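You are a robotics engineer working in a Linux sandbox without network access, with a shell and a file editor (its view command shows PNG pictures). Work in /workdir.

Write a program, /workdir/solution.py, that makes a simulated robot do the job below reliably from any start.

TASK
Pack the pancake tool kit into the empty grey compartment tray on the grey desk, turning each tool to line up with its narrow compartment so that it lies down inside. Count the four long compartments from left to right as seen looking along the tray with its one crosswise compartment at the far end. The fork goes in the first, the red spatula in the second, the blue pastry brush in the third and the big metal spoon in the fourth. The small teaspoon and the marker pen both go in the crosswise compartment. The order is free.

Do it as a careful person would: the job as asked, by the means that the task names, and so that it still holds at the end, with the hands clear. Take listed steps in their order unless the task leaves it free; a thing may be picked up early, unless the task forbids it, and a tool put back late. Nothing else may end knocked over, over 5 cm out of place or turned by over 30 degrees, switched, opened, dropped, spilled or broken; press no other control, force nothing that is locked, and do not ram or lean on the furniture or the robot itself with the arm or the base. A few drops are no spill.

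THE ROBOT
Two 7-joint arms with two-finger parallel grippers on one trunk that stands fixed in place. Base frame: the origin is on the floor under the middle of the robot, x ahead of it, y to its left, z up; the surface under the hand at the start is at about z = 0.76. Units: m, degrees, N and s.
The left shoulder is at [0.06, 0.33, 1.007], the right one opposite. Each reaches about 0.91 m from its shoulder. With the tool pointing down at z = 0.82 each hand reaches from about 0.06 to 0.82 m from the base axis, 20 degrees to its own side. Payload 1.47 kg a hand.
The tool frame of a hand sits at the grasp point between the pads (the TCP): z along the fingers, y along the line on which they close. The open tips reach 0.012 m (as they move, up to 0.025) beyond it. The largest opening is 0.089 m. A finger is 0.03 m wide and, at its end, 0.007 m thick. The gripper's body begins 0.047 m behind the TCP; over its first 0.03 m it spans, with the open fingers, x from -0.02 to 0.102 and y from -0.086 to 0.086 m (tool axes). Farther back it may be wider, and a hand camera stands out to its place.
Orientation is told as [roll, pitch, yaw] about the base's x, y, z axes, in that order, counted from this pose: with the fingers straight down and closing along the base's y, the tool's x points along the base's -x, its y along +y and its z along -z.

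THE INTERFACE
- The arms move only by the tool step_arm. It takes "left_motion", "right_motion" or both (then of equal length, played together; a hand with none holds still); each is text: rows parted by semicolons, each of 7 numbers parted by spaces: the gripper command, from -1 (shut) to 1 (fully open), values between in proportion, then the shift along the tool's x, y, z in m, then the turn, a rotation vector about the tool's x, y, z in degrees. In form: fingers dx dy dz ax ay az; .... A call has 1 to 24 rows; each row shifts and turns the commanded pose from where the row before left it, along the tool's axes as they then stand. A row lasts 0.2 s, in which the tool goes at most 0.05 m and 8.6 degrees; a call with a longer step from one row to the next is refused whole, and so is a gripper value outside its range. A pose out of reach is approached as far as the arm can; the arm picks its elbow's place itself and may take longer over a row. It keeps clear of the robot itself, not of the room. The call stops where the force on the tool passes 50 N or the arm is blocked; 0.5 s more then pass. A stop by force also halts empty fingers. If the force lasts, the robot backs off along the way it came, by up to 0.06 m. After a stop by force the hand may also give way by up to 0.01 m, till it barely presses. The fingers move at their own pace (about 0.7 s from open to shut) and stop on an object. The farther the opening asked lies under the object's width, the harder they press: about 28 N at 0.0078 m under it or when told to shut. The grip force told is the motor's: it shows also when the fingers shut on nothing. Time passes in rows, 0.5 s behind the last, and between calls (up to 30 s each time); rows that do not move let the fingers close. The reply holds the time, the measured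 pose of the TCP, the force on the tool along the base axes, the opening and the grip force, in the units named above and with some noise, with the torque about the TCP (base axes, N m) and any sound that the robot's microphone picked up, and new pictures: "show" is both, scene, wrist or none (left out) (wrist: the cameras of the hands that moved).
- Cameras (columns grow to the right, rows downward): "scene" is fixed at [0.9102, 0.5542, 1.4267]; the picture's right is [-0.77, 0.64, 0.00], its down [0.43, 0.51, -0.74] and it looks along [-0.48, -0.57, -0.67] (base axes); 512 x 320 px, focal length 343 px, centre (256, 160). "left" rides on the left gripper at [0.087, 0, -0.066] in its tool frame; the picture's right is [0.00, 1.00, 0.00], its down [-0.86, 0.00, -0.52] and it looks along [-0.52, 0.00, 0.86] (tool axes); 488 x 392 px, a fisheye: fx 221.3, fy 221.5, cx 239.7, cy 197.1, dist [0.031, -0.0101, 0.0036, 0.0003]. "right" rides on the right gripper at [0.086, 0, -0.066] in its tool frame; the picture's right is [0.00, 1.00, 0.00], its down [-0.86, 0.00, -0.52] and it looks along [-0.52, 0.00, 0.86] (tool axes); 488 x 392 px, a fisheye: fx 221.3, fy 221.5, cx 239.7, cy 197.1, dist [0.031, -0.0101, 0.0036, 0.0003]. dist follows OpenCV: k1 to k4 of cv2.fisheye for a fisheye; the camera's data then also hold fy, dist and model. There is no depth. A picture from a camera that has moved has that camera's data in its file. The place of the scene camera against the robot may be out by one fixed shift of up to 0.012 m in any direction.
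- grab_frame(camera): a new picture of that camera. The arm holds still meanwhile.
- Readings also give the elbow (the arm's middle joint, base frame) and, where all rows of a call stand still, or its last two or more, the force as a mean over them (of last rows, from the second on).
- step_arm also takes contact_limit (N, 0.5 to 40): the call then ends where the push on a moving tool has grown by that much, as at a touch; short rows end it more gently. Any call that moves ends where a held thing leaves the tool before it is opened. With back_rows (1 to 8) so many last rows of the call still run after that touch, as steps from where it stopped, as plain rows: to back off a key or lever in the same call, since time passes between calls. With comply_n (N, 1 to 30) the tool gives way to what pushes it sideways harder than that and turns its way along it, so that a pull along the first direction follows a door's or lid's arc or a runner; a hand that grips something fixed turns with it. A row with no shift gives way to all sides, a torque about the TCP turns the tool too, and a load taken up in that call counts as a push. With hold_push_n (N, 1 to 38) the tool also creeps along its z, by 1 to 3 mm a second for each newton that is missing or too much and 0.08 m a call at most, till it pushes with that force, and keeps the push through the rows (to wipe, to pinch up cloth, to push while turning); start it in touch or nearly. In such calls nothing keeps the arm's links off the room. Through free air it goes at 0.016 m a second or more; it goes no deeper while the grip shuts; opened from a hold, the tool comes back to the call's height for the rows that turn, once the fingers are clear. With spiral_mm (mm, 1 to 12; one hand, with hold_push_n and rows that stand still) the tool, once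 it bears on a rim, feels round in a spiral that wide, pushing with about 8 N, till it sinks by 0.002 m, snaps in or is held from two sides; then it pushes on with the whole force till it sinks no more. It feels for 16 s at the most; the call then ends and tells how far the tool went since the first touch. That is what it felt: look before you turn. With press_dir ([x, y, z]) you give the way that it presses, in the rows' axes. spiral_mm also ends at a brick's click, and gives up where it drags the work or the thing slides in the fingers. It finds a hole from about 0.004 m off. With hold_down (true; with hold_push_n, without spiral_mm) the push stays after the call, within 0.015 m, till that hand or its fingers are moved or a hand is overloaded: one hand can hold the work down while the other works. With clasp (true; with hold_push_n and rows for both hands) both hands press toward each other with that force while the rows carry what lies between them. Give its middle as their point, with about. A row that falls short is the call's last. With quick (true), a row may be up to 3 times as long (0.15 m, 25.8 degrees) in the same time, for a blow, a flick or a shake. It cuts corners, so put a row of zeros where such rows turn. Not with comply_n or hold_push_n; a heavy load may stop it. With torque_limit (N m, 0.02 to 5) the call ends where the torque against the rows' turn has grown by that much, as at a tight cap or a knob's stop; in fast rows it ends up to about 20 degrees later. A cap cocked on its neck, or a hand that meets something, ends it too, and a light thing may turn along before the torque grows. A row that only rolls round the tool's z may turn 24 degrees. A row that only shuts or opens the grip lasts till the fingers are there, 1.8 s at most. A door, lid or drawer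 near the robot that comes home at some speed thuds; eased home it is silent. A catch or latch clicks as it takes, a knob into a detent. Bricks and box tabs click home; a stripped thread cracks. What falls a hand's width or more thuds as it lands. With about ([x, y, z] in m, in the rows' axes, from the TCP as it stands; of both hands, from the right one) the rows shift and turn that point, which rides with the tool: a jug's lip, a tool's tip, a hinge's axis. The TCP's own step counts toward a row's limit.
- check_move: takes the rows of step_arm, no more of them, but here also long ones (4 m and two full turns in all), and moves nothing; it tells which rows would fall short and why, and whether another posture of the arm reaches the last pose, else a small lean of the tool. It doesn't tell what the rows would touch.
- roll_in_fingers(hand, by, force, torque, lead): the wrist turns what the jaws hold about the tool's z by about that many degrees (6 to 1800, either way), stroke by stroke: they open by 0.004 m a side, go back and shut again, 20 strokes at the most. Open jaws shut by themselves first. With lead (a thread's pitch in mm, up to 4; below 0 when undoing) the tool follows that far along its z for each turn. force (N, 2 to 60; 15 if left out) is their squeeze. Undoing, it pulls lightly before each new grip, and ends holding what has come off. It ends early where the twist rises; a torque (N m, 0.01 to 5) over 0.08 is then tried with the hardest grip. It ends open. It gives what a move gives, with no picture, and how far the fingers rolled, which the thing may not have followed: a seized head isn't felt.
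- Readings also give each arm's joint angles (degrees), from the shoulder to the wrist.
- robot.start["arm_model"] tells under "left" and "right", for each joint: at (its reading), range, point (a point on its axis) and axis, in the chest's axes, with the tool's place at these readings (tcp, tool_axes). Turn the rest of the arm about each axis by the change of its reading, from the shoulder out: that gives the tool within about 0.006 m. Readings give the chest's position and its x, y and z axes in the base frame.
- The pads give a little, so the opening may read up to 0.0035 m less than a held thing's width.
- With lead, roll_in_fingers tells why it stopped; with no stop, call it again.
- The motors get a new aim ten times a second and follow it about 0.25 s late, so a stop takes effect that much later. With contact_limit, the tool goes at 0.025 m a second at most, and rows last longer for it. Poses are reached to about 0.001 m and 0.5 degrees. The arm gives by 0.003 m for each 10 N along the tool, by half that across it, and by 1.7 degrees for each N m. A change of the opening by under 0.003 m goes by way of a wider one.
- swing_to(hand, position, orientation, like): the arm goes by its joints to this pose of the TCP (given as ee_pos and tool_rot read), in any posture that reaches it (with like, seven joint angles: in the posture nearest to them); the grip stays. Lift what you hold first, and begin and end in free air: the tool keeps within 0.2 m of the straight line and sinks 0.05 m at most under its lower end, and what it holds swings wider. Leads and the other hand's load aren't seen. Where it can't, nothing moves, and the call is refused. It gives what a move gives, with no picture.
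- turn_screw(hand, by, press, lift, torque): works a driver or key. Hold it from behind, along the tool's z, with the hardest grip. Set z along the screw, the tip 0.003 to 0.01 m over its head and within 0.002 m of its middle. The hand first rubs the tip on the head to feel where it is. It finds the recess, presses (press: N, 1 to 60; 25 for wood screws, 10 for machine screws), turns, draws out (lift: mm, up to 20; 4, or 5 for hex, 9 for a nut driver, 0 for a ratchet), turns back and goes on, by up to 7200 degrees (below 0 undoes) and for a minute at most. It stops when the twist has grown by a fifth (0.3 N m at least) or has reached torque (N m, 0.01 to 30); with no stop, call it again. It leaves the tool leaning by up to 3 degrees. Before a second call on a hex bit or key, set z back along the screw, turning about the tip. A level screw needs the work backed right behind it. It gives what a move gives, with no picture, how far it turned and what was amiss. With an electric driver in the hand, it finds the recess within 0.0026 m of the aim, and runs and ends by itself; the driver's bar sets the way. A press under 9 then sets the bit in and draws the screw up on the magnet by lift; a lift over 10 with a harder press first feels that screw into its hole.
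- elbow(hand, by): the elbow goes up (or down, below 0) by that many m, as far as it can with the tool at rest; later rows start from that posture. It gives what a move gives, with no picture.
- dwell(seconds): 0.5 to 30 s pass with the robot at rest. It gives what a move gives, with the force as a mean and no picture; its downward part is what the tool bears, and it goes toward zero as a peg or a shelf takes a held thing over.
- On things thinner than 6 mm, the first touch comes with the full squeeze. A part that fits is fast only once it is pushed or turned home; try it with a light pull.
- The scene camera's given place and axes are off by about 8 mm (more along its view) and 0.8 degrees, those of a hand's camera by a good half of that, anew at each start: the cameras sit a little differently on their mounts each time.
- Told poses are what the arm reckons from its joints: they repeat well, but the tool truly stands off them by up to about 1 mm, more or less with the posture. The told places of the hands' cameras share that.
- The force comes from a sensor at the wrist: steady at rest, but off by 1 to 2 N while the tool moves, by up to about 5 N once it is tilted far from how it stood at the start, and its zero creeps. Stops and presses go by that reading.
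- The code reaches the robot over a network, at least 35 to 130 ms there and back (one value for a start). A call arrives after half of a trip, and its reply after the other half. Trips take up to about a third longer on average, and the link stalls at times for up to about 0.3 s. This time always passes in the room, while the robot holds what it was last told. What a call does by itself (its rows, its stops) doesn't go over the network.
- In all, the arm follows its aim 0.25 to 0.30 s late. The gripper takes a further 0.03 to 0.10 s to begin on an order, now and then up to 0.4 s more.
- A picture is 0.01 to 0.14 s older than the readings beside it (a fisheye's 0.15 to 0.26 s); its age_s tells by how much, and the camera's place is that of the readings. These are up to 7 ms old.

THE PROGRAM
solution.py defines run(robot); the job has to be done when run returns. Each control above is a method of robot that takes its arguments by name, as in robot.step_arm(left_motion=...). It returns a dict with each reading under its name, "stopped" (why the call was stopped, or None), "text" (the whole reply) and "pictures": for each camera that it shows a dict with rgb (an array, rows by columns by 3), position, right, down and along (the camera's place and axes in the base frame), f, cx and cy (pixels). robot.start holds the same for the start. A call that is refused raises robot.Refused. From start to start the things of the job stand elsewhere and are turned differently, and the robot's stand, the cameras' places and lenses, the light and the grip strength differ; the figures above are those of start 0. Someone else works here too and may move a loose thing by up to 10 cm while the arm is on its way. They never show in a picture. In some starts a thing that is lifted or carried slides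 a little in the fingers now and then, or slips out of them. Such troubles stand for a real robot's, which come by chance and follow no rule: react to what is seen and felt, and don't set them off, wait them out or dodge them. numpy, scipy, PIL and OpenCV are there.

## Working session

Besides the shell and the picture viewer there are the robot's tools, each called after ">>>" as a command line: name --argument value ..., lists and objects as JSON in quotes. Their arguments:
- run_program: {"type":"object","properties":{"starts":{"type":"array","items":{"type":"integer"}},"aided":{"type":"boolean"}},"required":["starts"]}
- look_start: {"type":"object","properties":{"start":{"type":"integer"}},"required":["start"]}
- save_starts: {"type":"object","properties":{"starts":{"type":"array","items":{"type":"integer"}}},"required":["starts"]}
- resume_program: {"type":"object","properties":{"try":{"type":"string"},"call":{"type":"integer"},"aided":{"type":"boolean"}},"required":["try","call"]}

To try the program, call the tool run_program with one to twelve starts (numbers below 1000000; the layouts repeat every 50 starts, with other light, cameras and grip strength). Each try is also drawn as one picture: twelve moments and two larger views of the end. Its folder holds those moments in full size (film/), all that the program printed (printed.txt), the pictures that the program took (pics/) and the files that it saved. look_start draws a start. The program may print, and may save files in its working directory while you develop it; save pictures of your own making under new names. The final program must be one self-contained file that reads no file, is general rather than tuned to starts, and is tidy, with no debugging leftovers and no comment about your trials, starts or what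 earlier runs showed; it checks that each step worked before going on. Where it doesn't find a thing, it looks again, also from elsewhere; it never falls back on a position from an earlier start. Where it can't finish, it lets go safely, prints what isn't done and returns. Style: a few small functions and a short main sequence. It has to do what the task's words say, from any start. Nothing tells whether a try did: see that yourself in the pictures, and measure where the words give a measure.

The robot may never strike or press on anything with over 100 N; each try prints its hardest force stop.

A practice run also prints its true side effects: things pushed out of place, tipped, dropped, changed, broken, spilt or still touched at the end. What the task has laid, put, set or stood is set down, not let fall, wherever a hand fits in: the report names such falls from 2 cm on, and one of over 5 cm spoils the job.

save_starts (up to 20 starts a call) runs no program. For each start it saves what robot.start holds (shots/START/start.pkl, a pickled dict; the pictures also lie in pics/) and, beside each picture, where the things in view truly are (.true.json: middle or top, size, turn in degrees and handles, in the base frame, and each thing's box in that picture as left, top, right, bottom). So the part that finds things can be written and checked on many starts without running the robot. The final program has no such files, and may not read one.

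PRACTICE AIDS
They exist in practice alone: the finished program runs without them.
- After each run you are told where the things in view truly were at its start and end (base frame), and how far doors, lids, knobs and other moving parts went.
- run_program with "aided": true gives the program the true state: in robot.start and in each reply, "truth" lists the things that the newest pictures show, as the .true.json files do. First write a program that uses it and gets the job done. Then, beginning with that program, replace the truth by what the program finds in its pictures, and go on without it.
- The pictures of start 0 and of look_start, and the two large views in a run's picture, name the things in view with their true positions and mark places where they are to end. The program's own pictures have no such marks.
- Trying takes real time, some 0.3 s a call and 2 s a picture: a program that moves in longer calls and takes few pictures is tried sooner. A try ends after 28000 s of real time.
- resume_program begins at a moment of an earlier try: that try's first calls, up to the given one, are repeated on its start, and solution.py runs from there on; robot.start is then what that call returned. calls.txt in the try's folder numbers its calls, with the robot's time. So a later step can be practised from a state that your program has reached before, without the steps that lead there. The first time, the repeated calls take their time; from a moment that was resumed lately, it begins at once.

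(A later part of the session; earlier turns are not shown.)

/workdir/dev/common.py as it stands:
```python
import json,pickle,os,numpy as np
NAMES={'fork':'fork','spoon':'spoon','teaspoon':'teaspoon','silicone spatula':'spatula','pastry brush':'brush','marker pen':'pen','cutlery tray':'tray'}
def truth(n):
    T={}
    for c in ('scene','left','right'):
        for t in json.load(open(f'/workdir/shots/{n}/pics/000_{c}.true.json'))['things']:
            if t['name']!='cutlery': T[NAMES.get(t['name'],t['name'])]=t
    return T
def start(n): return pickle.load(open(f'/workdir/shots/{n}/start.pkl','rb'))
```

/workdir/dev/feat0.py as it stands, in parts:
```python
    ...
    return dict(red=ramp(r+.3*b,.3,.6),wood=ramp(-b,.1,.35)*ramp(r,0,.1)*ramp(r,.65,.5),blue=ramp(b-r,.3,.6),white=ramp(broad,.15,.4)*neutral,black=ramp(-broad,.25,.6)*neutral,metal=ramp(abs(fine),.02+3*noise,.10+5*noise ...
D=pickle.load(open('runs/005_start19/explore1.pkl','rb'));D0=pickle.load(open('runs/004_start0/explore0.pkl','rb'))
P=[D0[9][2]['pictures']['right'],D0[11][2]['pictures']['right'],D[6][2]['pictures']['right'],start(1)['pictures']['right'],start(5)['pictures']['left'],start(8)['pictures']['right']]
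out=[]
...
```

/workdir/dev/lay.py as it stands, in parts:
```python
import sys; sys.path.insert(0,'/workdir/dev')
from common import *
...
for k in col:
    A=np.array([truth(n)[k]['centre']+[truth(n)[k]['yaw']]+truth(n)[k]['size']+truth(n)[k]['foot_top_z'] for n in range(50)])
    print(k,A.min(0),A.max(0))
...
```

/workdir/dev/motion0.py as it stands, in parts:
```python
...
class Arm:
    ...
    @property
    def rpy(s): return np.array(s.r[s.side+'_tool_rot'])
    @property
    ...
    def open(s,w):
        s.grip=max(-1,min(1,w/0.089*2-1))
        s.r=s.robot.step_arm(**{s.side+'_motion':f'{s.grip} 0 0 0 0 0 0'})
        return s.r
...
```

View /tmp/m0.png

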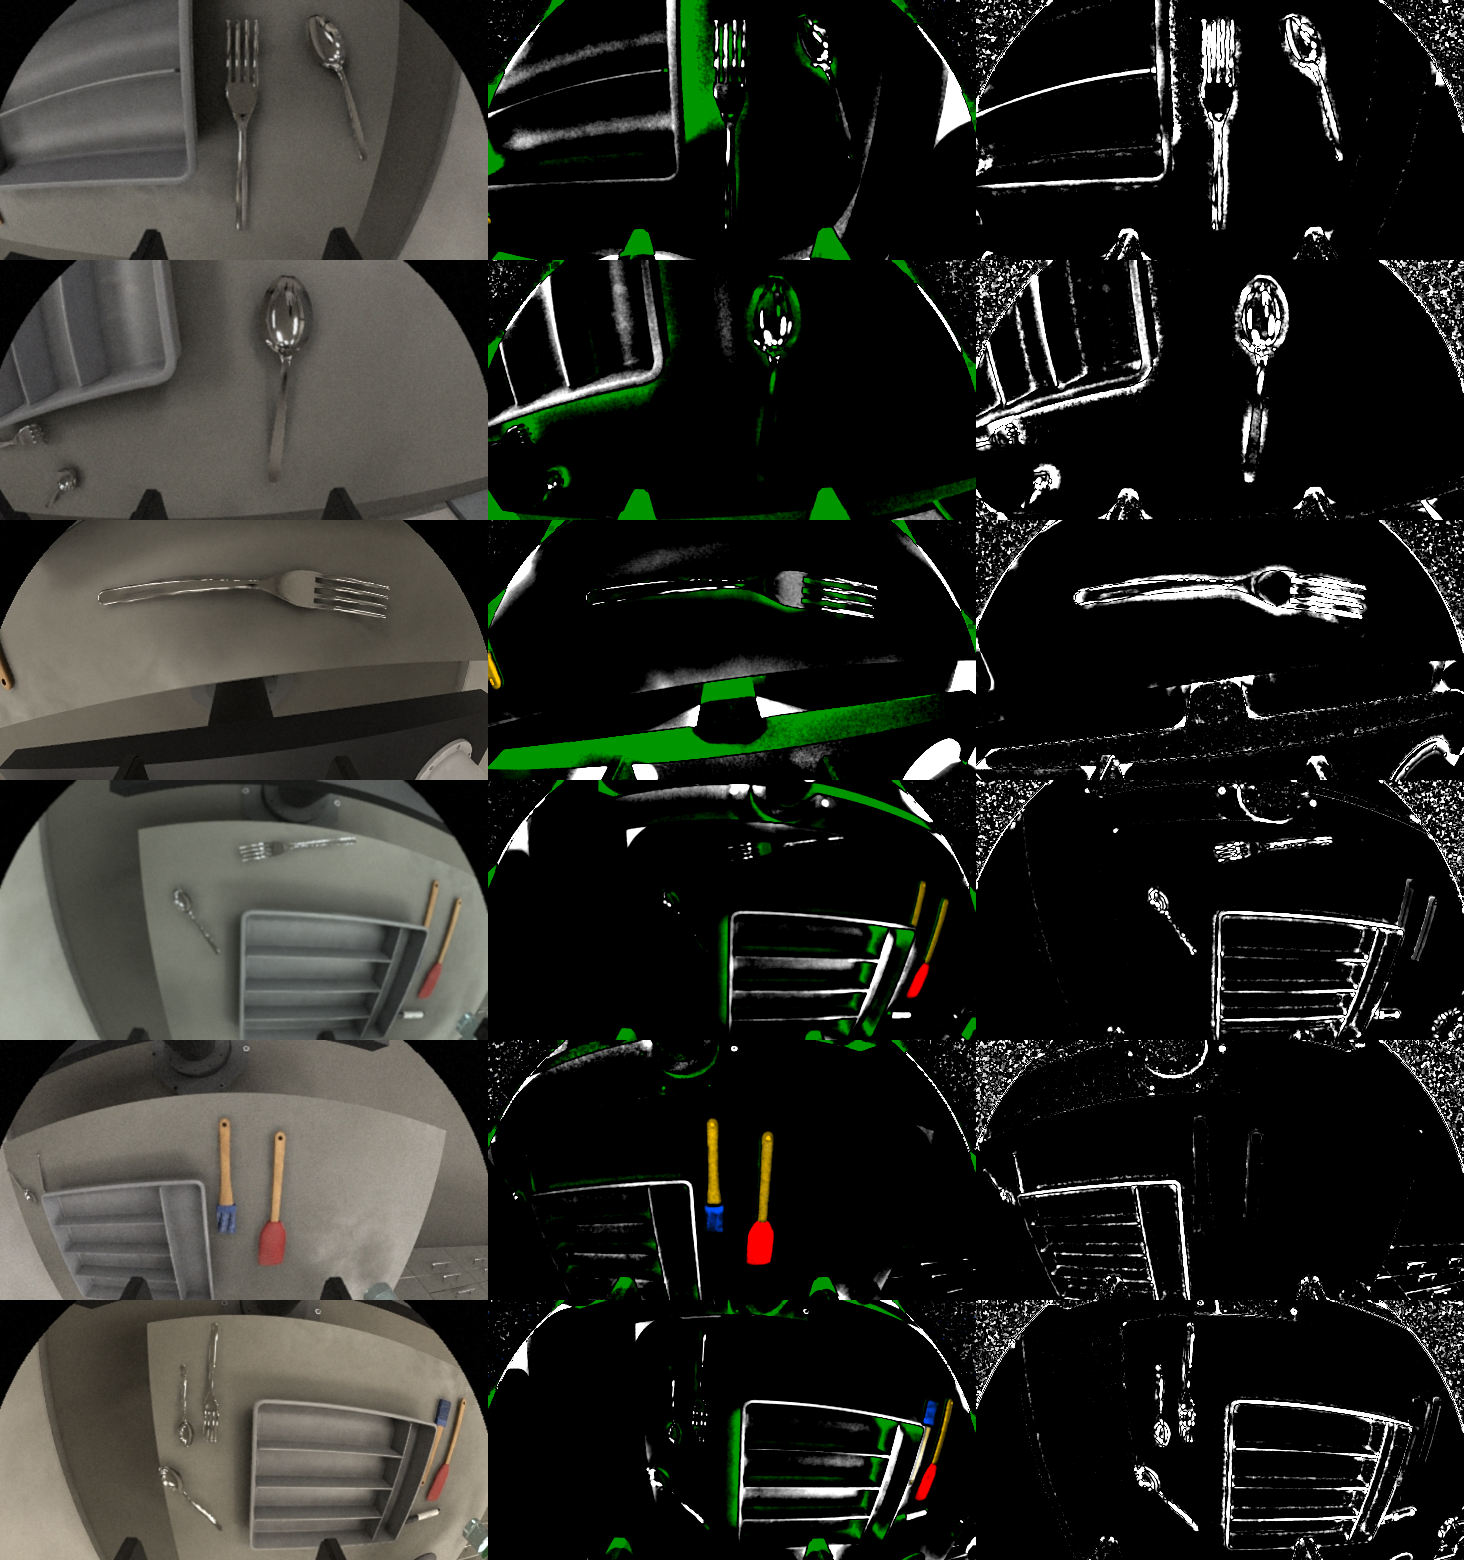

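```bash
cd /workdir; cat > dev/p1_models.py <<'E'
"""Pack the six pancake tools into their compartments of the cutlery tray.

Poses are 4x4 matrices in the base frame. A tool's frame lies on the surface
under its middle, with x running from the handle to the head. The tray's frame
lies on the desk, with y pointing at the crosswise compartment.
"""
import itertools
from collections import Counter, namedtuple

import cv2
import numpy as np
from scipy import ndimage, optimize
from scipy.spatial.transform import Rotation

MM = 0.001
DESK = 0.76                                  # height of the desk top
FLOOR, DIVIDER, RIM = 0.004, 0.047, 0.05     # tray heights above the desk
TRAY_HALF = np.array([0.145, 0.18])
OPEN = 0.089                                 # widest opening of the fingers
TIP = 0.025                                  # finger tips beyond the TCP
CELL = 0.003                                 # grid pitch of the searches
DOWN = np.diag([-1.0, 1.0, -1.0, 1.0])       # a hand that points straight down


# ------------------------------------------------------------------ geometry

def frame(xyz=(0, 0, 0), yaw=0.0, roll=0.0, pitch=0.0):
    """A pose at xyz, turned about its own z, x and y axes in that order."""
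    pose = np.eye(4)
    pose[:3, :3] = Rotation.from_euler("ZXY", [yaw, roll, pitch], degrees=True).as_matrix()
    pose[:3, 3] = xyz
    return pose


def apply(pose, points):
    return np.asarray(points) @ pose[:3, :3].T + pose[:3, 3]


def within(pose, points):
    """Base-frame points in the pose's own frame."""
    return (np.asarray(points) - pose[:3, 3]) @ pose[:3, :3]


def bearing(vector):
    return np.degrees(np.arctan2(vector[1], vector[0]))


def ramp(value, zero, one):
    return np.clip((value - zero) / (one - zero), 0, 1)


# ---------------------------------------------------------------- the things

Part = namedtuple("Part", "colour inside around")
Slot = namedtuple("Slot", "x y yaw")         # middle of a compartment in the tray


class Tool:
    """A tool's shape, colours, places to grip it and compartment.

    outline: rows of (x, half width, height) in mm; colours: rows of (colour,
    from x, to x); grips: x of the grips, best first; berths: rows of (shift
    along, shift across, turn) from the middle of the compartment, best first.
    """

    def __init__(self, name, outline, colours, grips, slot, berths):
        self.name, self.slot, self.berths = name, slot, berths
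        self.outline = np.array(outline) * MM
        self.grips = np.array(grips) * MM
        self.end = self.outline[-1, 0]
        self.parts = [self.part(*row) for row in colours]
        x = np.linspace(-self.end, self.end, 40)
        self.edge = np.vstack([np.c_[x, side * self.half(x), self.height(x) + 5 * MM]
                               for side in (-1, 1)])

    def half(self, x):
        return np.interp(x, self.outline[:, 0], self.outline[:, 1])

    def height(self, x):
        return np.interp(x, self.outline[:, 0], self.outline[:, 2])

    def gap(self, x, y):
        """How far points lie outside the outline, seen from above."""
        return np.hypot(np.maximum(abs(y) - self.half(x), 0), np.maximum(abs(x) - self.end, 0))

    def part(self, colour, first, last):
        """Sample points on one stretch of the tool and in a band around it."""
        x = np.arange(first, last, 0.06) * MM
        y = (np.arange(len(x)) * 0.618034 % 1 - 0.5) * 0.075
        points, gap = np.c_[x, y, self.height(x)], self.gap(x, y)
        near, far = (1 * MM, 9 * MM) if colour == "metal" else (0, 6 * MM)
        return Part(colour, points[gap <= near], points[(gap > near) & (gap < far)])


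CROSSWISE = Slot(0, 0.138, 0)
ROOMY = [(0, 0, 0), (18, 0, 0), (-18, 0, 0)]
TOOLS = [
    Tool("red spatula",
         [(-133, 3, 8), (-130, 7.5, 8), (-124, 9.3, 8), (26, 7.3, 8), (29, 13, 7), (56, 25.5, 6),
          (126, 27, 5), (131, 20, 5), (133, 6, 5)],
         [("wood", -142, 26), ("red", 27, 142)], (0, -15, -30), Slot(-0.034, -0.033, 90), [(0, 0, 0)]),
    Tool("pastry brush",
         [(-103, 3, 7), (-100, 6.5, 7), (-94, 8.3, 7), (-40, 7.4, 7), (0, 8.3, 7), (43, 12.3, 7),
          (45, 17.5, 7), (103, 17.5, 7)],
         [("wood", -112, 43), ("blue", 44, 112)], (-12, -27, -42, -60), Slot(0.034, -0.033, 90), ROOMY),
    Tool("fork",
         [(-97.5, 2, 2), (-92, 5.3, 2), (13, 2.7, 11), (26, 8.5, 8), (42, 12, 4), (60, 12, 4),
          (80, 11.7, 11), (97.5, 11, 21)],
         [("metal", -107, 18), ("metal", 18, 107)], (-10, -25, -40), Slot(-0.102, -0.033, 90), ROOMY),
    Tool("big spoon",
         [(-94.5, 2, 2), (-88, 5.8, 2), (-26, 4.3, 8), (31, 2.8, 16), (39, 13, 14), (50, 18, 13),
          (63, 19.5, 13), (78, 17, 13), (89, 11, 13), (94.5, 3, 13)],
         [("metal", -104, 30), ("metal", 30, 104)], (5, -10, -25, -40), Slot(0.102, -0.033, 90), ROOMY),
    Tool("teaspoon",
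         [(-70, 2, 2), (-65, 4.8, 2), (-20, 3.6, 7), (24, 2.3, 12), (30, 9.5, 11), (38, 13.3, 10),
          (47, 14.4, 10), (58, 12.5, 10), (66, 8, 10), (70, 2.5, 10)],
         [("metal", -79, 23), ("metal", 23, 79)], (0, -12, -25), CROSSWISE, [(-52, -6, -5), (52, 6, -5)]),
    Tool("marker pen",
         [(-67.5, 7.5, 9), (-60, 8.5, 9), (19, 8.5, 9), (20, 9, 9), (63, 8.5, 9), (67.5, 6, 9)],
         [("white", -60, 19), ("black", 19, 76)], (0, 15, -15, 30, -30), CROSSWISE,
         [(52, 2, -5), (-52, -2, -5)]),
]

Walls = namedtuple("Walls", "points across half")


def tray_walls():
    """Points along the tops of the tray's walls, with the way across each and its half width."""
    lines = [((x, -0.168), (x, 0.103), DIVIDER, 1 * MM) for x in (-0.068, 0, 0.068)]
    lines += [((-0.134, 0.105), (0.134, 0.105), DIVIDER, 1 * MM)]
    lines += [((x, -0.172), (x, 0.172), RIM, 4 * MM) for x in (-0.1414, 0.1414)]
    lines += [((-0.137, y), (0.137, y), RIM, 4 * MM) for y in (-0.1767, 0.1767)]
    rows = np.array([(x, y, height, a[0] == b[0], a[1] == b[1], 0, half)
                     for a, b, height, half in lines for x, y in np.linspace(a, b, 50)])
    return Walls(rows[:, :3], rows[:, 3:6], rows[:, 6])


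WALLS = tray_walls()


def over_tray(tray, points, margin=0.0):
    return (abs(within(tray, points)[..., :2]) < TRAY_HALF + margin).all(-1)


def compartment(tool, tray):
    return tray @ frame((tool.slot.x, tool.slot.y, FLOOR), tool.slot.yaw)


def is_packed(tool, pose, tray):
    """Whether both ends of the tool lie down in its own compartment."""
    ends = within(compartment(tool, tray), apply(pose, [(-tool.end, 0, 0), (tool.end, 0, 0)]))
    return bool((abs(ends) < (0.145, 0.034, 0.022)).all())


E
cat > dev/p2_vision.py <<'E'
# -------------------------------------------------------------------- seeing

def colour_maps(rgb, pixels_per_m):
    """For each colour, how much each pixel looks like it, from 0 to 1."""
    grey = cv2.cvtColor(rgb, cv2.COLOR_RGB2GRAY)
    level = np.log(cv2.GaussianBlur(np.float32(grey), (0, 0), 0.6) + 8)
    fine, broad = (level - np.log(cv2.medianBlur(grey, int(span * pixels_per_m) | 1) + np.float32(8))
                   for span in (0.014, 0.07))
    channels = np.log(cv2.GaussianBlur(np.float32(rgb), (0, 0), 0.7) + 8)
    tint = channels[..., ::2] - channels[..., 1:2]
    middle = np.s_[20:200, 100:390]
    red, blue = np.moveaxis(tint - np.median(tint[middle], axis=(0, 1)), 2, 0)
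    grain = np.median(abs(fine[middle]))
    neutral = 1 - cv2.dilate(ramp(np.hypot(red, blue), 0.2, 0.35), np.ones((5, 5)))
    return {"red": ramp(red + 0.3 * blue, 0.3, 0.5),
            "wood": ramp(-blue, 0.1, 0.3) * ramp(red, 0, 0.1) * ramp(red, 0.65, 0.5),
            "blue": ramp(blue - red, 0.25, 0.5),
            "white": ramp(broad, 0.1, 0.35) * neutral,
            "black": ramp(-broad, 0.25, 0.55) * neutral,
            "metal": ramp(np.maximum(fine, -0.6 * fine), 0.015 + 2.5 * grain, 0.08 + 4 * grain) * neutral,
            "line": ramp(fine, 0.015 + 2 * grain, 0.06 + 4 * grain) * neutral,
            "level": level}


def lookup(image, pixels):
    return ndimage.map_coordinates(image, [pixels[..., 1], pixels[..., 0]], order=1)


def blot(mask, pixels):
    """Clear the convex hull of the pixels in the mask."""
    cv2.fillConvexPoly(mask, cv2.convexHull(np.int32(np.round(pixels))), 0)


class View:
    """A picture from a hand's camera; its place is corrected by the arm's mount error."""

    def __init__(self, picture, arm):
        self.picture, self.arm = picture, arm
        self.axes = np.array([picture["right"], picture["down"], picture["along"]])
        rgb = np.ascontiguousarray(picture["rgb"], np.uint8)
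        self.maps = colour_maps(rgb, picture["f"] / (picture["position"][2] - DESK))
        rows, columns = np.indices(rgb.shape[:2])
        self.clear = np.float32((np.hypot(columns - picture["cx"], rows - picture["cy"]) < 238)
                                & (rows < 300))
        for side in (-1, 1):
            finger = [(x, side * (arm.read("width") / 2 + out), z) for x in (-0.02, 0.024)
                      for out, z in ((-0.008, 0.032), (0.018, 0.032), (-0.008, -0.05), (0.07, -0.04))]
            blot(self.clear, self.pixels(apply(arm.pose, finger)))

    def pixels(self, points, mount=None):
        """Where base-frame points show in the fisheye picture."""
        mount, lens = self.arm.mount if mount is None else mount, self.picture
        rays = ((points - lens["position"]) @ self.axes.T - mount[:3]) @ cv2.Rodrigues(mount[3:])[0]
        aside = np.hypot(rays[..., 0], rays[..., 1]) + 1e-9
        angle = np.arctan2(aside, rays[..., 2])
        scale = angle * np.polyval([*lens["dist"][::-1], 1], angle ** 2) / aside
        return rays[..., :2] * scale[..., None] * (lens["f"], lens["fy"]) + (lens["cx"], lens["cy"])

    def beside(self, tray):
        """Mask of the pixels that neither the hand nor the tray hides."""
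        mask = self.clear.copy()
        blot(mask, self.pixels(apply(tray, np.vstack([WALLS.points * (1.04, 1.035, 1),
                                                      WALLS.points * (1, 1, 0)]))))
        return mask

    def between(self, tray):
        """Mask of the pixels that show neither the hand nor the bright tops of the tray's walls."""
        mask = self.clear.copy()
        corners = np.array([(-1, -1, 0), (-1, 1, 0), (1, 1, 0), (1, -1, 0)])
        size = np.where(WALLS.across > 0, WALLS.half[:, None] + 2 * MM, 5 * MM)
        for patch in self.pixels(apply(tray, WALLS.points[:, None] + corners * size[:, None])):
            blot(mask, patch)
        return mask


def plan_view(views, masks, height):
    """The views merged into top-down colour maps of the level plane at that height."""
    cameras = np.array([view.picture["position"] for view in views])
    span = np.minimum(1.3 * (cameras[:, 2:] - DESK), 0.3)
    low, high = (cameras[:, :2] - span).min(0), (cameras[:, :2] + span).max(0)
    x, y = np.mgrid[low[0]:high[0]:CELL / 2, low[1]:high[1]:CELL / 2]
    grid = np.dstack([x, y, np.full(x.shape, height)])
    maps, total = dict.fromkeys(views[0].maps, 0), 0.02
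    for view, mask, camera in zip(views, masks, cameras):
        pixels = view.pixels(grid)
        steepness = (camera[2] - height) / np.linalg.norm(grid - camera, axis=2)
        weight = lookup(mask, pixels) * steepness ** 4
        total = total + weight
        maps = {colour: maps[colour] + weight * lookup(view.maps[colour], pixels) for colour in maps}
    return grid[::2, ::2], {colour: cv2.pyrDown(np.float32(maps[colour] / total)) for colour in maps}


def scan(parts, grid, maps, step):
    """Slide and turn a template over a plan view; yields (score, x, y, yaw), best first."""
    reach = int(max(np.hypot(*part.around.T[:2]).max() for part in parts) / CELL) + 2
    best, best_yaw = np.zeros((2, *grid.shape[:2]))
    for yaw in range(0, 360, step):
        score = 1
        for part in parts:
            kernel = np.zeros((2 * reach + 1, 2 * reach + 1), np.float32)
            for points, sign in ((part.inside, 1), (part.around, -1)):
                cells = np.round(apply(frame(yaw=yaw), points).T[:2] / CELL).astype(int) + reach
                np.add.at(kernel, tuple(cells), sign / len(points))
            match = cv2.filter2D(maps[part.colour], -1, kernel, borderType=cv2.BORDER_CONSTANT)
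            score = score * np.sqrt(np.maximum(match, 0))
        best_yaw[score > best] = yaw
        best = np.maximum(best, score)
    peaks = (best == ndimage.maximum_filter(best, 11)) & (best > 0.01)
    return sorted(zip(best[peaks], *grid[peaks].T[:2], best_yaw[peaks]), reverse=True)


def wall_marks(view, tray, reach):
    """Find the wall tops within reach of where they are expected.

    Gives which wall points were found, their pixels, the picture's direction
    across the wall there, and the share of the visible points that was found.
    """
    along = WALLS.across[:, [1, 0, 2]]
    offsets = np.arange(-reach - 8 * MM, reach + 8 * MM, 0.25 * MM)
    cuts = WALLS.points[:, None] + offsets[:, None] * WALLS.across[:, None]
    profile = np.mean([lookup(view.maps["level"], view.pixels(apply(tray, cuts + shift * along[:, None])))
                       for shift in np.linspace(-3, 3, 5) * MM], axis=0)
    soft = [ndimage.gaussian_filter1d(profile, sigma) for sigma in (4, 8, 14)]
    ridge = np.where(WALLS.half[:, None] > 2 * MM, soft[1] - soft[2], soft[0] - soft[1])
    ridge[:, abs(offsets) > reach] = 0
    offset = offsets[ridge.argmax(1)]
    marks = WALLS.points + offset[:, None] * WALLS.across
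    pixels = view.pixels(apply(tray, marks))
    normal = (view.pixels(apply(tray, marks + MM * along)) - pixels)[:, ::-1] * (1, -1)
    rays = view.picture["position"] - apply(tray, marks)
    visible = (lookup(view.clear, pixels) > 0.99) & (rays[:, 2] > 0.5 * np.linalg.norm(rays, axis=1))
    found = visible & (ridge.max(1) > 0.008) & (abs(offset) < reach - 0.3 * MM)
    return found, pixels[found], normal[found] / np.linalg.norm(normal[found], axis=1)[:, None], visible


def fit_tray(views, tray, calibrate=False):
    """Refine the tray's pose, and if asked the camera's mount; None unless the walls are there."""
    arm = views[0].arm

    def moved(change):
        return tray @ frame((*change[:2], 0), np.degrees(change[2]))

    def errors(change):
        mount = change[3:] if calibrate else None
        misses = [((view.pixels(apply(moved(change), WALLS.points[found]), mount) - pixels) * normal).sum(1)
                  for view, (found, pixels, normal, _) in zip(views, marks)]
        return np.concatenate([*misses, 30 * change])

    for reach in (0.014, 0.007, 0.003) + (0.002,) * calibrate:
        marks = [wall_marks(view, tray, reach) for view in views]
        guess = np.r_[0, 0, 0, arm.mount] if calibrate else np.zeros(3)
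        change = optimize.least_squares(errors, guess, loss="soft_l1", f_scale=0.3).x
        tray = moved(change)
        if calibrate:
            arm.mount = change[3:]
    marks = [wall_marks(view, tray, 2 * MM) for view in views]
    found, visible = (np.sum([mark[k] for mark in marks], axis=0) @ WALLS.across[:, :2] for k in (0, 3))
    fit_tray.last = found, visible
    return tray if (found > 0.5 * visible + 5).all() else None


def find_tray(views, calibrate=False):
    parts = []
    for way in (0, 1):
        points, across = (rows[WALLS.across[:, way] > 0] for rows in WALLS[:2])
        parts.append(Part("line", np.vstack([points + k * MM * across for k in range(-4, 5)]),
                          np.vstack([points + k * MM * across for k in (-22, -18, -14, 14, 18, 22)])))
    grid, maps = plan_view(views, [view.clear for view in views], DESK + DIVIDER)
    for _, x, y, yaw in scan(parts, grid, maps, 3)[:3]:
        tray = fit_tray(views, frame((x, y, DESK), yaw), calibrate)
        if tray is not None:
            return tray
    return None


def likeness(tool, pose, views, masks):
    """How much more each part's colour shows on the tool than around it, from 0 to 1."""
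    contrasts = []
    for part in tool.parts:
        points, count = apply(pose, np.vstack(part[1:])), len(part.inside)
        colour = seen = 0
        for view, mask in zip(views, masks):
            pixels = view.pixels(points)
            weight = lookup(mask, pixels)
            colour, seen = colour + weight * lookup(view.maps[part.colour], pixels), seen + weight
        contrasts.append(colour[:count].sum() / max(seen[:count].sum(), 0.5 * count)
                         - colour[count:].sum() / max(seen[count:].sum(), 1))
    return np.prod(np.maximum(contrasts, 0.001)) ** (1 / len(contrasts))


def climb(merit, steps):
    """The nearby maximum of merit, searched from zero with these first steps, and its value."""
    simplex = np.vstack([np.zeros(len(steps)), np.eye(len(steps))])
    result = optimize.minimize(lambda change: -merit(change * steps), simplex[0], method="Nelder-Mead",
                               options={"initial_simplex": simplex, "xatol": 0.03, "fatol": 0.001})
    return result.x * steps, -result.fun


def fit_tool(tool, pose, views, masks, flat):
    """Refine a tool's pose; unless it lies flat on the desk, its height and slope too."""
    def moved(x, y, yaw, z=0.0, pitch=0.0):
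        return pose @ frame((x, y, z), yaw, pitch=pitch)

    steps = np.array([3 * MM, 2 * MM, 2] + ([] if flat else [8 * MM, 5]))
    change, score = climb(lambda change: likeness(tool, moved(*change), views, masks), steps)
    return score, moved(*change)


def find_tools(views, tray):
    """The poses of the tools that the views show, on the desk or in or on the tray."""
    beside, between = [view.beside(tray) for view in views], [view.between(tray) for view in views]
    guesses = []
    for level, masks in ((0, beside), (FLOOR, between), (DIVIDER, between)):
        grid, maps = plan_view(views, masks, DESK + level + 8 * MM)
        for tool in TOOLS:
            spots = [(x, y, yaw) for score, x, y, yaw in scan(tool.parts, grid, maps, 6) if score > 0.08
                     and over_tray(tray, (x, y, 0), 0.04 * (level > FLOOR)) == (level > 0)]
            guesses += [(*fit_tool(tool, frame((x, y, DESK + level), yaw), views, masks, level == 0), tool)
                        for x, y, yaw in spots[:4]]
    found = {}
    find_tools.last = guesses
    for score, pose, tool in sorted(guesses, key=lambda guess: -guess[0]):
        body = apply(pose, np.vstack([part.inside for part in tool.parts]))
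        taken = any(np.mean(other.gap(*within(place, body).T[:2]) < 4 * MM) > 0.4
                    for other, place in found.items())
        if score > 0.2 and tool not in found and not taken:
            found[tool] = pose
    return found


E
cat > dev/off.py <<'E'
import sys,time; sys.path.insert(0,'/workdir/dev')
from common import *
exec(open('/workdir/dev/p1_models.py').read()+open('/workdir/dev/p2_vision.py').read())
np.set_printoptions(precision=1,suppress=True,linewidth=170)
KEY={'red spatula':'spatula','pastry brush':'brush','fork':'fork','big spoon':'spoon','teaspoon':'teaspoon','marker pen':'pen'}
class FakeArm:
    def __init__(s,side): s.side=side; s.mount=np.zeros(6)
    def set(s,r): s.reply=r; return s
    def read(s,k): return s.reply[s.side+'_'+k]
    @property
    def pose(s):
        p=frame(s.read('ee_pos')); p[:3,:3]=Rotation.from_euler('xyz',s.read('tool_rot'),degrees=True).as_matrix(); return p@DOWN
def tpose(t): return frame((*t['centre'][:2],t['foot_top_z'][0]),t['yaw'])
def err(p,t):
    if p is None: return None
    return np.r_[within(tpose(t),p[:3,3])*1000,(bearing(p[:3,0])-t['yaw']+180)%360-180]
def report(found,T):
    o=''
    for tool in TOOLS:
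        k=KEY[tool.name]
        if k not in T: 
            if tool in found: o+=f' {k} ???'
            continue
        G=[g for g in find_tools.last if g[2] is tool]
        good=lambda g:np.linalg.norm(err(g[1],T[k])[:2])<15 and abs(err(g[1],T[k])[3])<10
        a=max([g[0] for g in G if good(g)],default=0);b=max([g[0] for g in G if not good(g)],default=0)
        e=err(found.get(tool),T[k])
        if e is None and max(a,b)<.15: continue
        o+=f" {k} {a:.2f}/{b:.2f} "+('-' if e is None else ' '.join(f'{v:.0f}' for v in e)+(' BAD' if not good((0,found[tool])) else ''))+' |'
    return o
E
cat > dev/t1.py <<'E'
from off import *
D=pickle.load(open('runs/005_start19/explore1.pkl','rb'));T=truth(19)
for side in ('right','left'):
    A=FakeArm(side); t=time.time()
    V=[View(d[2]['pictures'][side],A.set(d[1])) for d in D if d[0]==side and d[3]=='tray'][:4]
    tray=find_tray(V,True); print(side,err(tray,T['tray']),A.mount*1000,fit_tray.last,time.time()-t)
    t=time.time();print(report(find_tools(V,tray),T),time.time()-t)
    for n in sorted(set(d[3] for d in D if d[0]==side)-{'tray','hand'}):
        V=[View(d[2]['pictures'][side],A.set(d[1])) for d in D if d[3]==n][:2]
        t=time.time();print(n,report(find_tools(V,tray),T),time.time()-t)
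E
python dev/t1.py
```

```text
right [-0.4  0.7  0.   0.4] [-0.6  3.   8.2 -9.2 17.7 -1.9] (array([729., 427.]), array([763., 454.])) 4.869185447692871
 spatula 0.61/0.16 0 -2 0 1 | brush 0.62/0.59 -1 -1 0 1 | fork 0.42/0.28 -3 3 0 1 | spoon 0.00/0.33 52 -410 45 26 BAD | teaspoon 0.33/0.34 -1 -0 0 -3 | pen 0.00/0.48 -219 -56 46 -156 BAD | 27.737370491027832
fork  fork 0.30/0.22 -26 39 46 0 BAD | spoon 0.00/0.35 87 -438 0 30 BAD | teaspoon 0.00/0.56 38 300 -159 20 BAD | pen 0.00/0.49 -259 -193 7 -107 BAD | 14.961874961853027
spoon  fork 0.00/0.34 109 289 44 95 BAD | spoon 0.30/0.28 -0 0 0 1 | teaspoon 0.00/0.37 121 107 31 -164 BAD | pen 0.00/0.45 50 -315 45 -82 BAD | 10.642858982086182
teaspoon  fork 0.00/0.33 - | spoon 0.00/0.32 - | teaspoon 0.46/0.28 0 -2 0 -0 | pen 0.00/0.39 -384 -520 0 -85 BAD | 8.298888921737671
left [-1.  -0.6  0.   0.8] [  3.3   1.3 -13.4  -1.1   9.9   0.4] (array([799., 429.]), array([844., 439.])) 3.9177181720733643
 spatula 0.66/0.18 -3 -2 0 1 | brush 0.60/0.12 -3 -1 0 1 | fork 0.35/0.38 -2 1 0 1 | spoon 0.00/0.44 -269 -316 37 137 BAD | teaspoon 0.34/0.55 -112 261 58 -114 BAD | pen 0.70/0.31 -1 -1 8 -2 | 23.194828510284424
marker pen  fork 0.00/0.23 - | spoon 0.00/0.23 - | teaspoon 0.00/0.36 -23 380 -10 178 BAD | pen 0.65/0.28 3 2 0 -0 | 9.064153909683228
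pastry brush  spatula 0.78/0.23 2 1 0 -0 | brush 0.70/0.17 0 0 0 0 | fork 0.00/0.72 -229 241 48 -68 BAD | spoon 0.00/0.32 -147 -416 50 127 BAD | teaspoon 0.00/0.67 69 410 -2 6 BAD | pen 0.00/0.67 -195 -82 82 172 BAD | 11.38963007926941
silicone spatula  spatula 0.82/0.20 -1 1 0 -0 | brush 0.81/0.12 -1 1 0 0 | fork 0.00/0.27 - | spoon 0.00/0.27 - | teaspoon 0.00/0.41 - | pen 0.00/0.77 -54 3 5 -175 BAD | 6.384220123291016
```

```bash
cd /workdir; cat > dev/p3_motion.py <<'E'
# -------------------------------------------------------------------- moving

class Setback(Exception):
    """A step did not work; the job looks again and retries."""


def lean_and_yaw(pose):
    """A hand's orientation as its lean from the vertical (a rotation vector) and its yaw."""
    lean = Rotation.align_vectors([pose[:3, 2]], [(0, 0, -1)])[0]
    return np.r_[lean.as_rotvec(degrees=True)[:2], bearing(lean.inv().apply(-pose[:3, 0]))]


def hand_pose(xyz, angles):
    """The inverse of lean_and_yaw."""
    pose = frame(xyz, angles[2]) @ DOWN
    pose[:3, :3] = Rotation.from_rotvec([*angles[:2], 0], degrees=True).as_matrix() @ pose[:3, :3]
    return pose


def raised(pose, by):
    return frame((0, 0, by)) @ pose


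class Arm:
    def __init__(self, robot, side):
        self.robot, self.side, self.reply = robot, side, robot.start
        self.sign = 1 if side == "left" else -1
        self.shoulder = np.add(robot.start["chest position"], robot.start["arm_model"][side]["point"][0])
        self.mount = np.zeros(6)             # camera's shift and turn from its told place
        self.fingers = 1.0

    def read(self, name):
        return np.array(self.reply[f"{self.side}_{name}"])

    @property
    def pose(self):
        pose = frame(self.read("ee_pos"))
        pose[:3, :3] = Rotation.from_euler("xyz", self.read("tool_rot"), degrees=True).as_matrix()
        return pose @ DOWN

    def twist(self, pose):
        """How far the last joint is from the lower end of its turn, roughly."""
        return self.sign * (bearing(-pose[:3, 0]) - bearing(pose[:3, 3] - self.shoulder)) % 360

    def strain(self, pose):
        """How awkward a pose is for the arm; infinite beyond its reach or the wrist's turn."""
        x, y, z = within(pose, self.shoulder)
        stretch = np.hypot(np.hypot(x, y) - 0.076, z + 0.247)
        twist = abs(self.twist(pose) - 180)
        if stretch > 0.641 or twist > 145:
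            return np.inf
        return 600 * max(stretch - 0.63, 0) + 0.3 * max(twist - 100, 0)

    def play(self, rows, **options):
        """Run rows of shifts and turns; tells why they stopped early, if they did."""
        for first in range(0, len(rows), 24):
            text = "; ".join(" ".join(f"{value:.5f}" for value in (self.fingers, *row))
                             for row in rows[first:first + 24])
            self.reply = self.robot.step_arm(**{f"{self.side}_motion": text}, **options)
            if self.reply["stopped"]:
                return self.reply["stopped"]
        return None

    def move(self, *poses, step=0.04, **options):
        """Go through the poses in straight lines, never turning the wrist past its end, and settle."""
        last, rows = self.pose, []
        start = np.r_[last[:3, 3], lean_and_yaw(last)]
        turned = bearing(start[:3] - self.shoulder) + self.sign * (self.read("joint angles")[6] + 180)
        start[5] += 360 * round((turned - start[5]) / 360)
        for pose in poses:
            end = np.r_[pose[:3, 3], lean_and_yaw(pose)]
            turned = bearing(end[:3] - self.shoulder) + self.sign * self.twist(pose)
            if pose[:3, 0] @ last[:3, 0] > 0.99 and np.hypot(*(end - start)[:2]) < 0.1:
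                turned = start[5]
            end[5] += 360 * round((turned - end[5]) / 360)
            count = int(max(np.linalg.norm((end - start)[:3]) / step, np.linalg.norm((end - start)[3:]) / 7.5))
            for point in np.linspace(start, end, count + 2)[1:]:
                here = hand_pose(point[:3], point[3:])
                change = np.linalg.inv(last) @ here
                rows.append([*change[:3, 3], *Rotation.from_matrix(change[:3, :3]).as_rotvec(degrees=True)])
                last = here
            start = end
        return self.play(rows + [np.zeros(6)] * 2, **options)

    def above(self, pose):
        """The pose raised so that the finger tips are at the travelling height."""
        return raised(pose, max(DESK + TRAVEL - apply(pose, (0, 0, TIP))[2], 0))

    def travel(self, pose):
        """Rise, cross over and come down to a pose in free air."""
        route = [self.above(self.pose), self.above(pose), pose]
        stopped = self.move(*(b for a, b in zip([self.pose] + route, route) if not np.allclose(a, b)))
        if stopped or np.abs(self.pose - pose).max() > 0.03:
            raise Setback(stopped or f"the {self.side} hand fell short of its goal")

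    def set_opening(self, width):
        self.fingers = 2 * width / OPEN - 1
        self.play([np.zeros(6)])

    def park(self):
        pose = hand_pose((0.36, self.sign * 0.44, DESK + 0.27), (0, 0, self.sign * 200))
        if np.linalg.norm(self.pose[:3, 3] - pose[:3, 3]) > 0.02:
            self.travel(pose)

    def snap(self):
        return View(self.robot.grab_frame(camera=self.side)["pictures"][self.side], self)

    def look(self, spot, height, yaw):
        """Take a picture from over a spot, or from as near to that as the arm gets."""
        outward = np.r_[spot[:2] - self.shoulder[:2], 0]
        outward /= np.linalg.norm(outward)
        for short in np.arange(0, 0.6, 0.01):
            lean = np.cross(outward, (0, 0, 1)) * min(250 * short, 25)
            camera = np.r_[spot[:2], DESK + height] - max(short - 0.1, 0) * outward
            pose = hand_pose(camera, (*lean[:2], yaw)) @ frame(-CAMERA)
            if self.stretch(pose) < 0.63:
                break
        self.fingers = 1.0
        self.travel(pose)
        return self.snap()


E
python - <<'E'
s=open('/workdir/dev/p3_motion.py').read()
s=s.replace('''    def strain(self, pose):
        """How awkward a pose is for the arm; infinite beyond its reach or the wrist's turn."""
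        x, y, z = within(pose, self.shoulder)
        stretch = np.hypot(np.hypot(x, y) - 0.076, z + 0.247)
        twist = abs(self.twist(pose) - 180)
''','''    def stretch(self, pose):
        """The least distance from the shoulder to the wrist with the hand at a pose."""
        x, y, z = within(pose, self.shoulder)
        return np.hypot(np.hypot(x, y) - 0.076, z + 0.247)

    def strain(self, pose):
        """How awkward a pose is for the arm; infinite beyond its reach or the wrist's turn."""
        stretch, twist = self.stretch(pose), abs(self.twist(pose) - 180)
''')
open('/workdir/dev/p3_motion.py','w').write(s)
s=open('/workdir/dev/p1_models.py').read()
s=s.replace('''CELL = 0.003 ''','''CAMERA = np.array([0.087, 0, -0.066])        # a hand's camera in its tool frame
TRAVEL = 0.09                                # height of the finger tips on the way
CELL = 0.003 ''')
open('/workdir/dev/p1_models.py','w').write(s)
E
cat > dev/p4_plan.py <<'E'
# ------------------------------------------------------------------ planning

Grip = namedtuple("Grip", "x turn pitch depth")
Plan = namedtuple("Plan", "cost arm opening pick place goal")


def clearance(hand, opening, obstacles):
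    """Roughly the least distance from the hand to obstacle points; below zero if they meet."""
    x, y, z = within(hand, obstacles).T
    back = TIP - z
    thickness = np.interp(back, (0.008, 0.01, 0.039, 0.053, 0.063), (0.007, 0.013, 0.013, 0.027, 0.05))
    fingers = np.max([-back, abs(x) - 0.015, abs(y) - opening / 2 - thickness], axis=0)
    body = np.max([0.068 - back, abs(x - 0.038) - 0.066, abs(y) - 0.065], axis=0)
    housing = np.max([0.09 - back, abs(x - 0.025) - 0.085, abs(y) - 0.065], axis=0)
    return min(fingers.min(), body.min(), housing.min())


def gripping(tool, pose, grip, roll):
    """The hand's pose on a tool, rolled by some degrees about the tool's axis."""
    return (pose @ frame((grip.x, 0, tool.height(grip.x)), grip.turn, roll, grip.pitch)
            @ DOWN @ frame((0, 0, grip.depth - TIP)))


def picks(tool, pose, arms, obstacles):
    """All the ways to pick a tool up, as (cost, arm, grip, opening, hand pose)."""
    for (rank, x), turn, pitch, roll, play in itertools.product(
            enumerate(tool.grips), (180, 0), range(-36, 37, 6), range(-15, 16, 5), (0.008, 0.005)):
        opening = 2 * (tool.half(x + np.array([-0.015, 0.015])).max() + play)
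        down = frame(roll=roll, pitch=pitch)[2, :3]
        corner = abs(down[:2]) @ (0.015, opening / 2 + 0.007)
        grip = Grip(x, turn, pitch, min((tool.height(x) - 1 * MM - corner) / down[2], 0.011))
        if grip.depth + 0.009 * abs(down[0]) < 3.3 * MM:
            continue
        hand = gripping(tool, pose, grip, roll)
        able = [arm for arm in arms if arm.strain(hand) < np.inf]
        room = clearance(hand, opening, obstacles) if able else 0
        if room > 1 * MM:
            cost = (3 * rank + 4 * (turn == 0) + 0.5 * abs(pitch) + 1.5 * abs(roll)
                    + 2000 * (0.008 - play) + 3000 * max(0.005 - room, 0))
            yield from ((cost + arm.strain(hand) + 10 * arm.stretch(hand), arm, grip, opening, hand)
                        for arm in able)


def best_plan(tool, options, goals, obstacles):
    """The cheapest pick together with a way to lay the tool at one of the goals, or None."""
    best = None
    for cost, arm, grip, opening, pick in sorted(options, key=lambda option: option[0]):
        if best and cost >= best.cost:
            break
        release = 2 * tool.half(grip.x) + RELEASE
        for (penalty, goal), roll in itertools.product(goals, (0, -8, 8, -15, 15)):
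            place = gripping(tool, goal, grip, roll)
            total = (cost + penalty + arm.strain(place) + 1.5 * abs(roll)
                     + 0.01 * abs(arm.twist(place) - arm.twist(pick)))
            if total < (best.cost if best else np.inf) and clearance(place, release, obstacles) > 0:
                best = Plan(total, arm, opening, pick, place, goal)
    return best


def berths(tool, tray, others):
    """Poses for a tool in its compartment, either way round, each with a cost for crowding."""
    for rank, (along, across, turn) in enumerate(tool.berths):
        for flip in (0, 180):
            goal = compartment(tool, tray) @ frame((along * MM, across * MM, 0), turn + flip)
            x, y, z = within(goal, others).T
            crowded = np.any(tool.gap(x, y) < 1 * MM)
            head_inward = tool.slot is CROSSWISE and (along > 0) == (flip > 0)
            yield 0.5 * rank + 60 * crowded + 40 * head_inward * (tool.half(0.047) > 0.01), goal


E
sed -i 's/^TIP = 0.025 .*/&\nRELEASE = 0.008                              # how far the fingers part to let go/' dev/p1_models.py
cat > dev/p5_job0.py <<'E'
# dev: truth-driven job
import pickle, time
KEY={'red spatula':'silicone spatula','pastry brush':'pastry brush','fork':'fork','big spoon':'spoon','teaspoon':'teaspoon','marker pen':'marker pen'}
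class Log:
    def __init__(s,robot):
        s.r=robot; s.start=robot.start; s.Refused=robot.Refused; s.T={}; s.D=[]; s.tag=''; s.last=robot.start; s.note(robot.start); s.held=None
    def note(s,r):
        for t in r.get('truth') or []:
            o=s.T.get(t['name'])
            if t['name']=='cutlery': continue
            if o and t['name']!=s.held and (np.linalg.norm(np.subtract(o['centre'],t['centre']))>.0025 or abs((o['yaw']-t['yaw']+180)%360-180)>2): print('   MOVED',s.last['time_s'],s.tag,t['name'],o['centre'],o['yaw'],'->',t['centre'],t['yaw'],t['tilt'],t['foot_top_z'])
            s.T[t['name']]=t
    def step_arm(s,**k):
        r=s.r.step_arm(**k); s.last=r; s.note(r)
        if r['stopped'] and 'changed by as much' not in r['stopped']: print('   STOP',r['time_s'],s.tag,r['stopped'])
        ex=[l for l in r['text'].split('\n') if not l.startswith(('time_s','left_','right_','chest','stopped')) and 'joints allow' not in l]
        if ex: print('   TEXT',r['time_s'],ex)
        return r
    def grab_frame(s,camera):
        r=s.r.grab_frame(camera=camera); s.note(r)
        s.D.append((camera,{k:v for k,v in s.last.items() if k not in('pictures','truth')},r['pictures'][camera],s.tag,dict(s.T))); return r
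def tpose(t): return frame((*t['centre'][:2],t['foot_top_z'][0]),t['yaw'])
SURVEY=[((0.30,0.17),0.34,40),((0.62,0.0),0.30,90),((0.80,0.17),0.34,180),((0.50,0.27),0.34,270)]
def run(robot):
    L=Log(robot); arms=[Arm(L,'left'),Arm(L,'right')]; t0=time.time()
    def use(a):
        for b in arms:
            if b is not a: b.park()
    def inhand(a,k,tag):
        t=L.T[k]; print(f'  {tag} t={a.reply["time_s"]} in hand',(within(a.pose,t['centre'])*1000).round(1),'tilt',t['tilt'],'z',t['foot_top_z'],'size',t['size'],'w',a.read('width'),a.read('grip_force'),'F',a.read('wrist_force'),a.read('moment'))
    try:
        for a in arms[::-1]:
            use(a); L.tag='survey'
            V=[a.look(np.array(s)*(1,a.sign),h,a.sign*y) for s,h,y in SURVEY]
            tray=find_tray(V,True); print(a.side,(a.mount*1000).round(1),fit_tray.last,tray[:2,3],bearing(tray[:3,0]),L.T['cutlery tray']['centre'],L.T['cutlery tray']['yaw'],a.reply['time_s'])
        for tool in [TOOLS[i] for i in (0,1,5,2,4,3)]:
          k=KEY[tool.name]
          for attempt in range(3):
           try:
            L.held=None
            def plan():
                pose=tpose(L.T[k]); tray=tpose(L.T['cutlery tray'])
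                others=np.vstack([apply(tpose(L.T[KEY[o.name]]),o.edge) for o in TOOLS if o is not tool])
                walls=apply(tray,np.vstack([WALLS.points+s*WALLS.across*WALLS.half[:,None] for s in (-1,1)]))
                return pose,best_plan(tool,picks(tool,pose,arms,np.vstack([walls,others])),list(berths(tool,tray,others)),walls)
            pose,p=plan()
            if p is None: print(tool.name,'NO PLAN'); break
            a=p.arm; use(a); L.tag='close '+k
            yaw=lean_and_yaw(p.pick)[2]
            for s in (-1,1): a.look(apply(frame(pose[:3,3],yaw),(-tool.end+.05,.035*s,0)),0.21+pose[2,3]-DESK,yaw)
            pose,p=plan()
            if p is None: print(tool.name,'NO PLAN'); break
            a=p.arm; use(a)
            print(tool.name,a.side,'cost',round(p.cost,1),'pick',lean_and_yaw(p.pick).round(),'place',lean_and_yaw(p.place).round(),'open',round(p.opening,4),'x',within(pose,apply(p.pick,(0,0,.02))).round(3))
            a.fingers=2*p.opening/OPEN-1
            a.travel(raised(p.pick,.055)); L.tag='pre '+k; a.snap()
            st=a.move(p.pick,step=.005,contact_limit=3); print('  down',bool(st),(within(p.pick,a.pose[:3,3])*1000).round(1),a.read('joint angles'))
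            a.set_opening(0); L.held=k; L.tag='grip '+k; a.snap(); inhand(a,k,'grip')
            a.move(raised(a.pose,.02),step=.01)
            a.travel(raised(p.place,.065)); L.tag='hover '+k; v=a.snap(); inhand(a,k,'hover')
            tr=fit_tray([v],tpose(L.T['cutlery tray'])); print('  tray',None if tr is None else (within(tpose(L.T['cutlery tray']),tr[:3,3])*1000).round(1),fit_tray.last)
            goal=min((g for c,g in berths(tool,tpose(L.T['cutlery tray']),np.zeros((1,3)))),key=lambda g:abs(g-p.goal).max())
            place=frame((*(goal[:2,3]-L.T[k]['centre'][:2]),0))@p.place
            a.move(raised(place,.06))
            st=a.move(raised(place,-.001),step=.005,contact_limit=2.5); print('  down',bool(st),(within(place,a.pose[:3,3])*1000).round(1),a.read('joint angles'))
            L.tag='low '+k; a.snap(); inhand(a,k,'low')
            a.set_opening(a.read('width')+RELEASE+.002)
            a.move(a.above(a.pose),step=.02); L.tag='check '+k
            yaw=lean_and_yaw(p.place)[2]; a.look(apply(frame(goal[:3,3],yaw),(-tool.end+.05,0,0)),0.21,yaw)
            t=L.T[k];print('  END',(within(goal,t['centre'])*1000).round(1),t['yaw'],t['tilt'],t['foot_top_z'],a.reply['time_s'],round(time.time()-t0))
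            break
           except Setback as e:
            print('SETBACK',e,a.pose[:3,3],a.read('width')); L.tag='setback '+k; a.fingers=1; a.move(raised(a.pose,.08)); a.snap(); print(L.T[k])
    finally:
        pickle.dump(L.D,open('log.pkl','wb'))
E
cat dev/p1_models.py dev/p2_vision.py dev/p3_motion.py dev/p4_plan.py dev/p5_job0.py > solution.py
cat > dev/t2.py <<'E'
from off import *
exec(open('dev/p3_motion.py').read()+open('dev/p4_plan.py').read())
class R: start=start(0)
arms=[Arm(R,'left'),Arm(R,'right')]
t0=time.time()
for n in range(50):
    T=truth(n);tray=tpose(T['tray']);o=''
    walls=apply(tray,np.vstack([WALLS.points+s*WALLS.across*WALLS.half[:,None] for s in (-1,1)]))
    for tool in TOOLS:
        pose=tpose(T[KEY[tool.name]]);others=np.vstack([apply(tpose(T[KEY[o.name]]),o.edge) for o in TOOLS if o is not tool])
        p=best_plan(tool,picks(tool,pose,arms,np.vstack([walls,others])),list(berths(tool,tray,others)),walls)
        if p is None: o+=f' {KEY[tool.name]} NONE |'
        elif p.cost>30: o+=f' {KEY[tool.name]} {p.cost:.0f} {p.arm.side} {lean_and_yaw(p.pick).round()} {lean_and_yaw(p.place).round()}|'
    if o: print(n,o)
print((time.time()-t0)/300)
E
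python dev/t2.py
```

```text
2  pen 30 left [   3.  -24. -161.] [ -2. -24. 175.]|
3  spoon 30 right [-10. -35. 164.] [ 36.  -0. -90.]|
5  pen NONE |
9  spoon NONE | pen 33 left [-9. -7. 69.] [ -1.  -6. 175.]|
20  spoon NONE | pen NONE |
22  spoon 30 right [  10.  -12. -102.] [ 12.  -0. -90.]|
31  spoon 39 right [-10. -21. 114.] [ 18.  -0. -90.]| pen NONE |
35  pen NONE |
38  pen NONE |
40  spoon 30 right [  22.  -10. -103.] [ 24.  -0. -90.]|
44  spoon 42 right [ -7. -27. 132.] [ 24.  -0. -90.]|
46  spoon NONE |
0.12206289370854696
```

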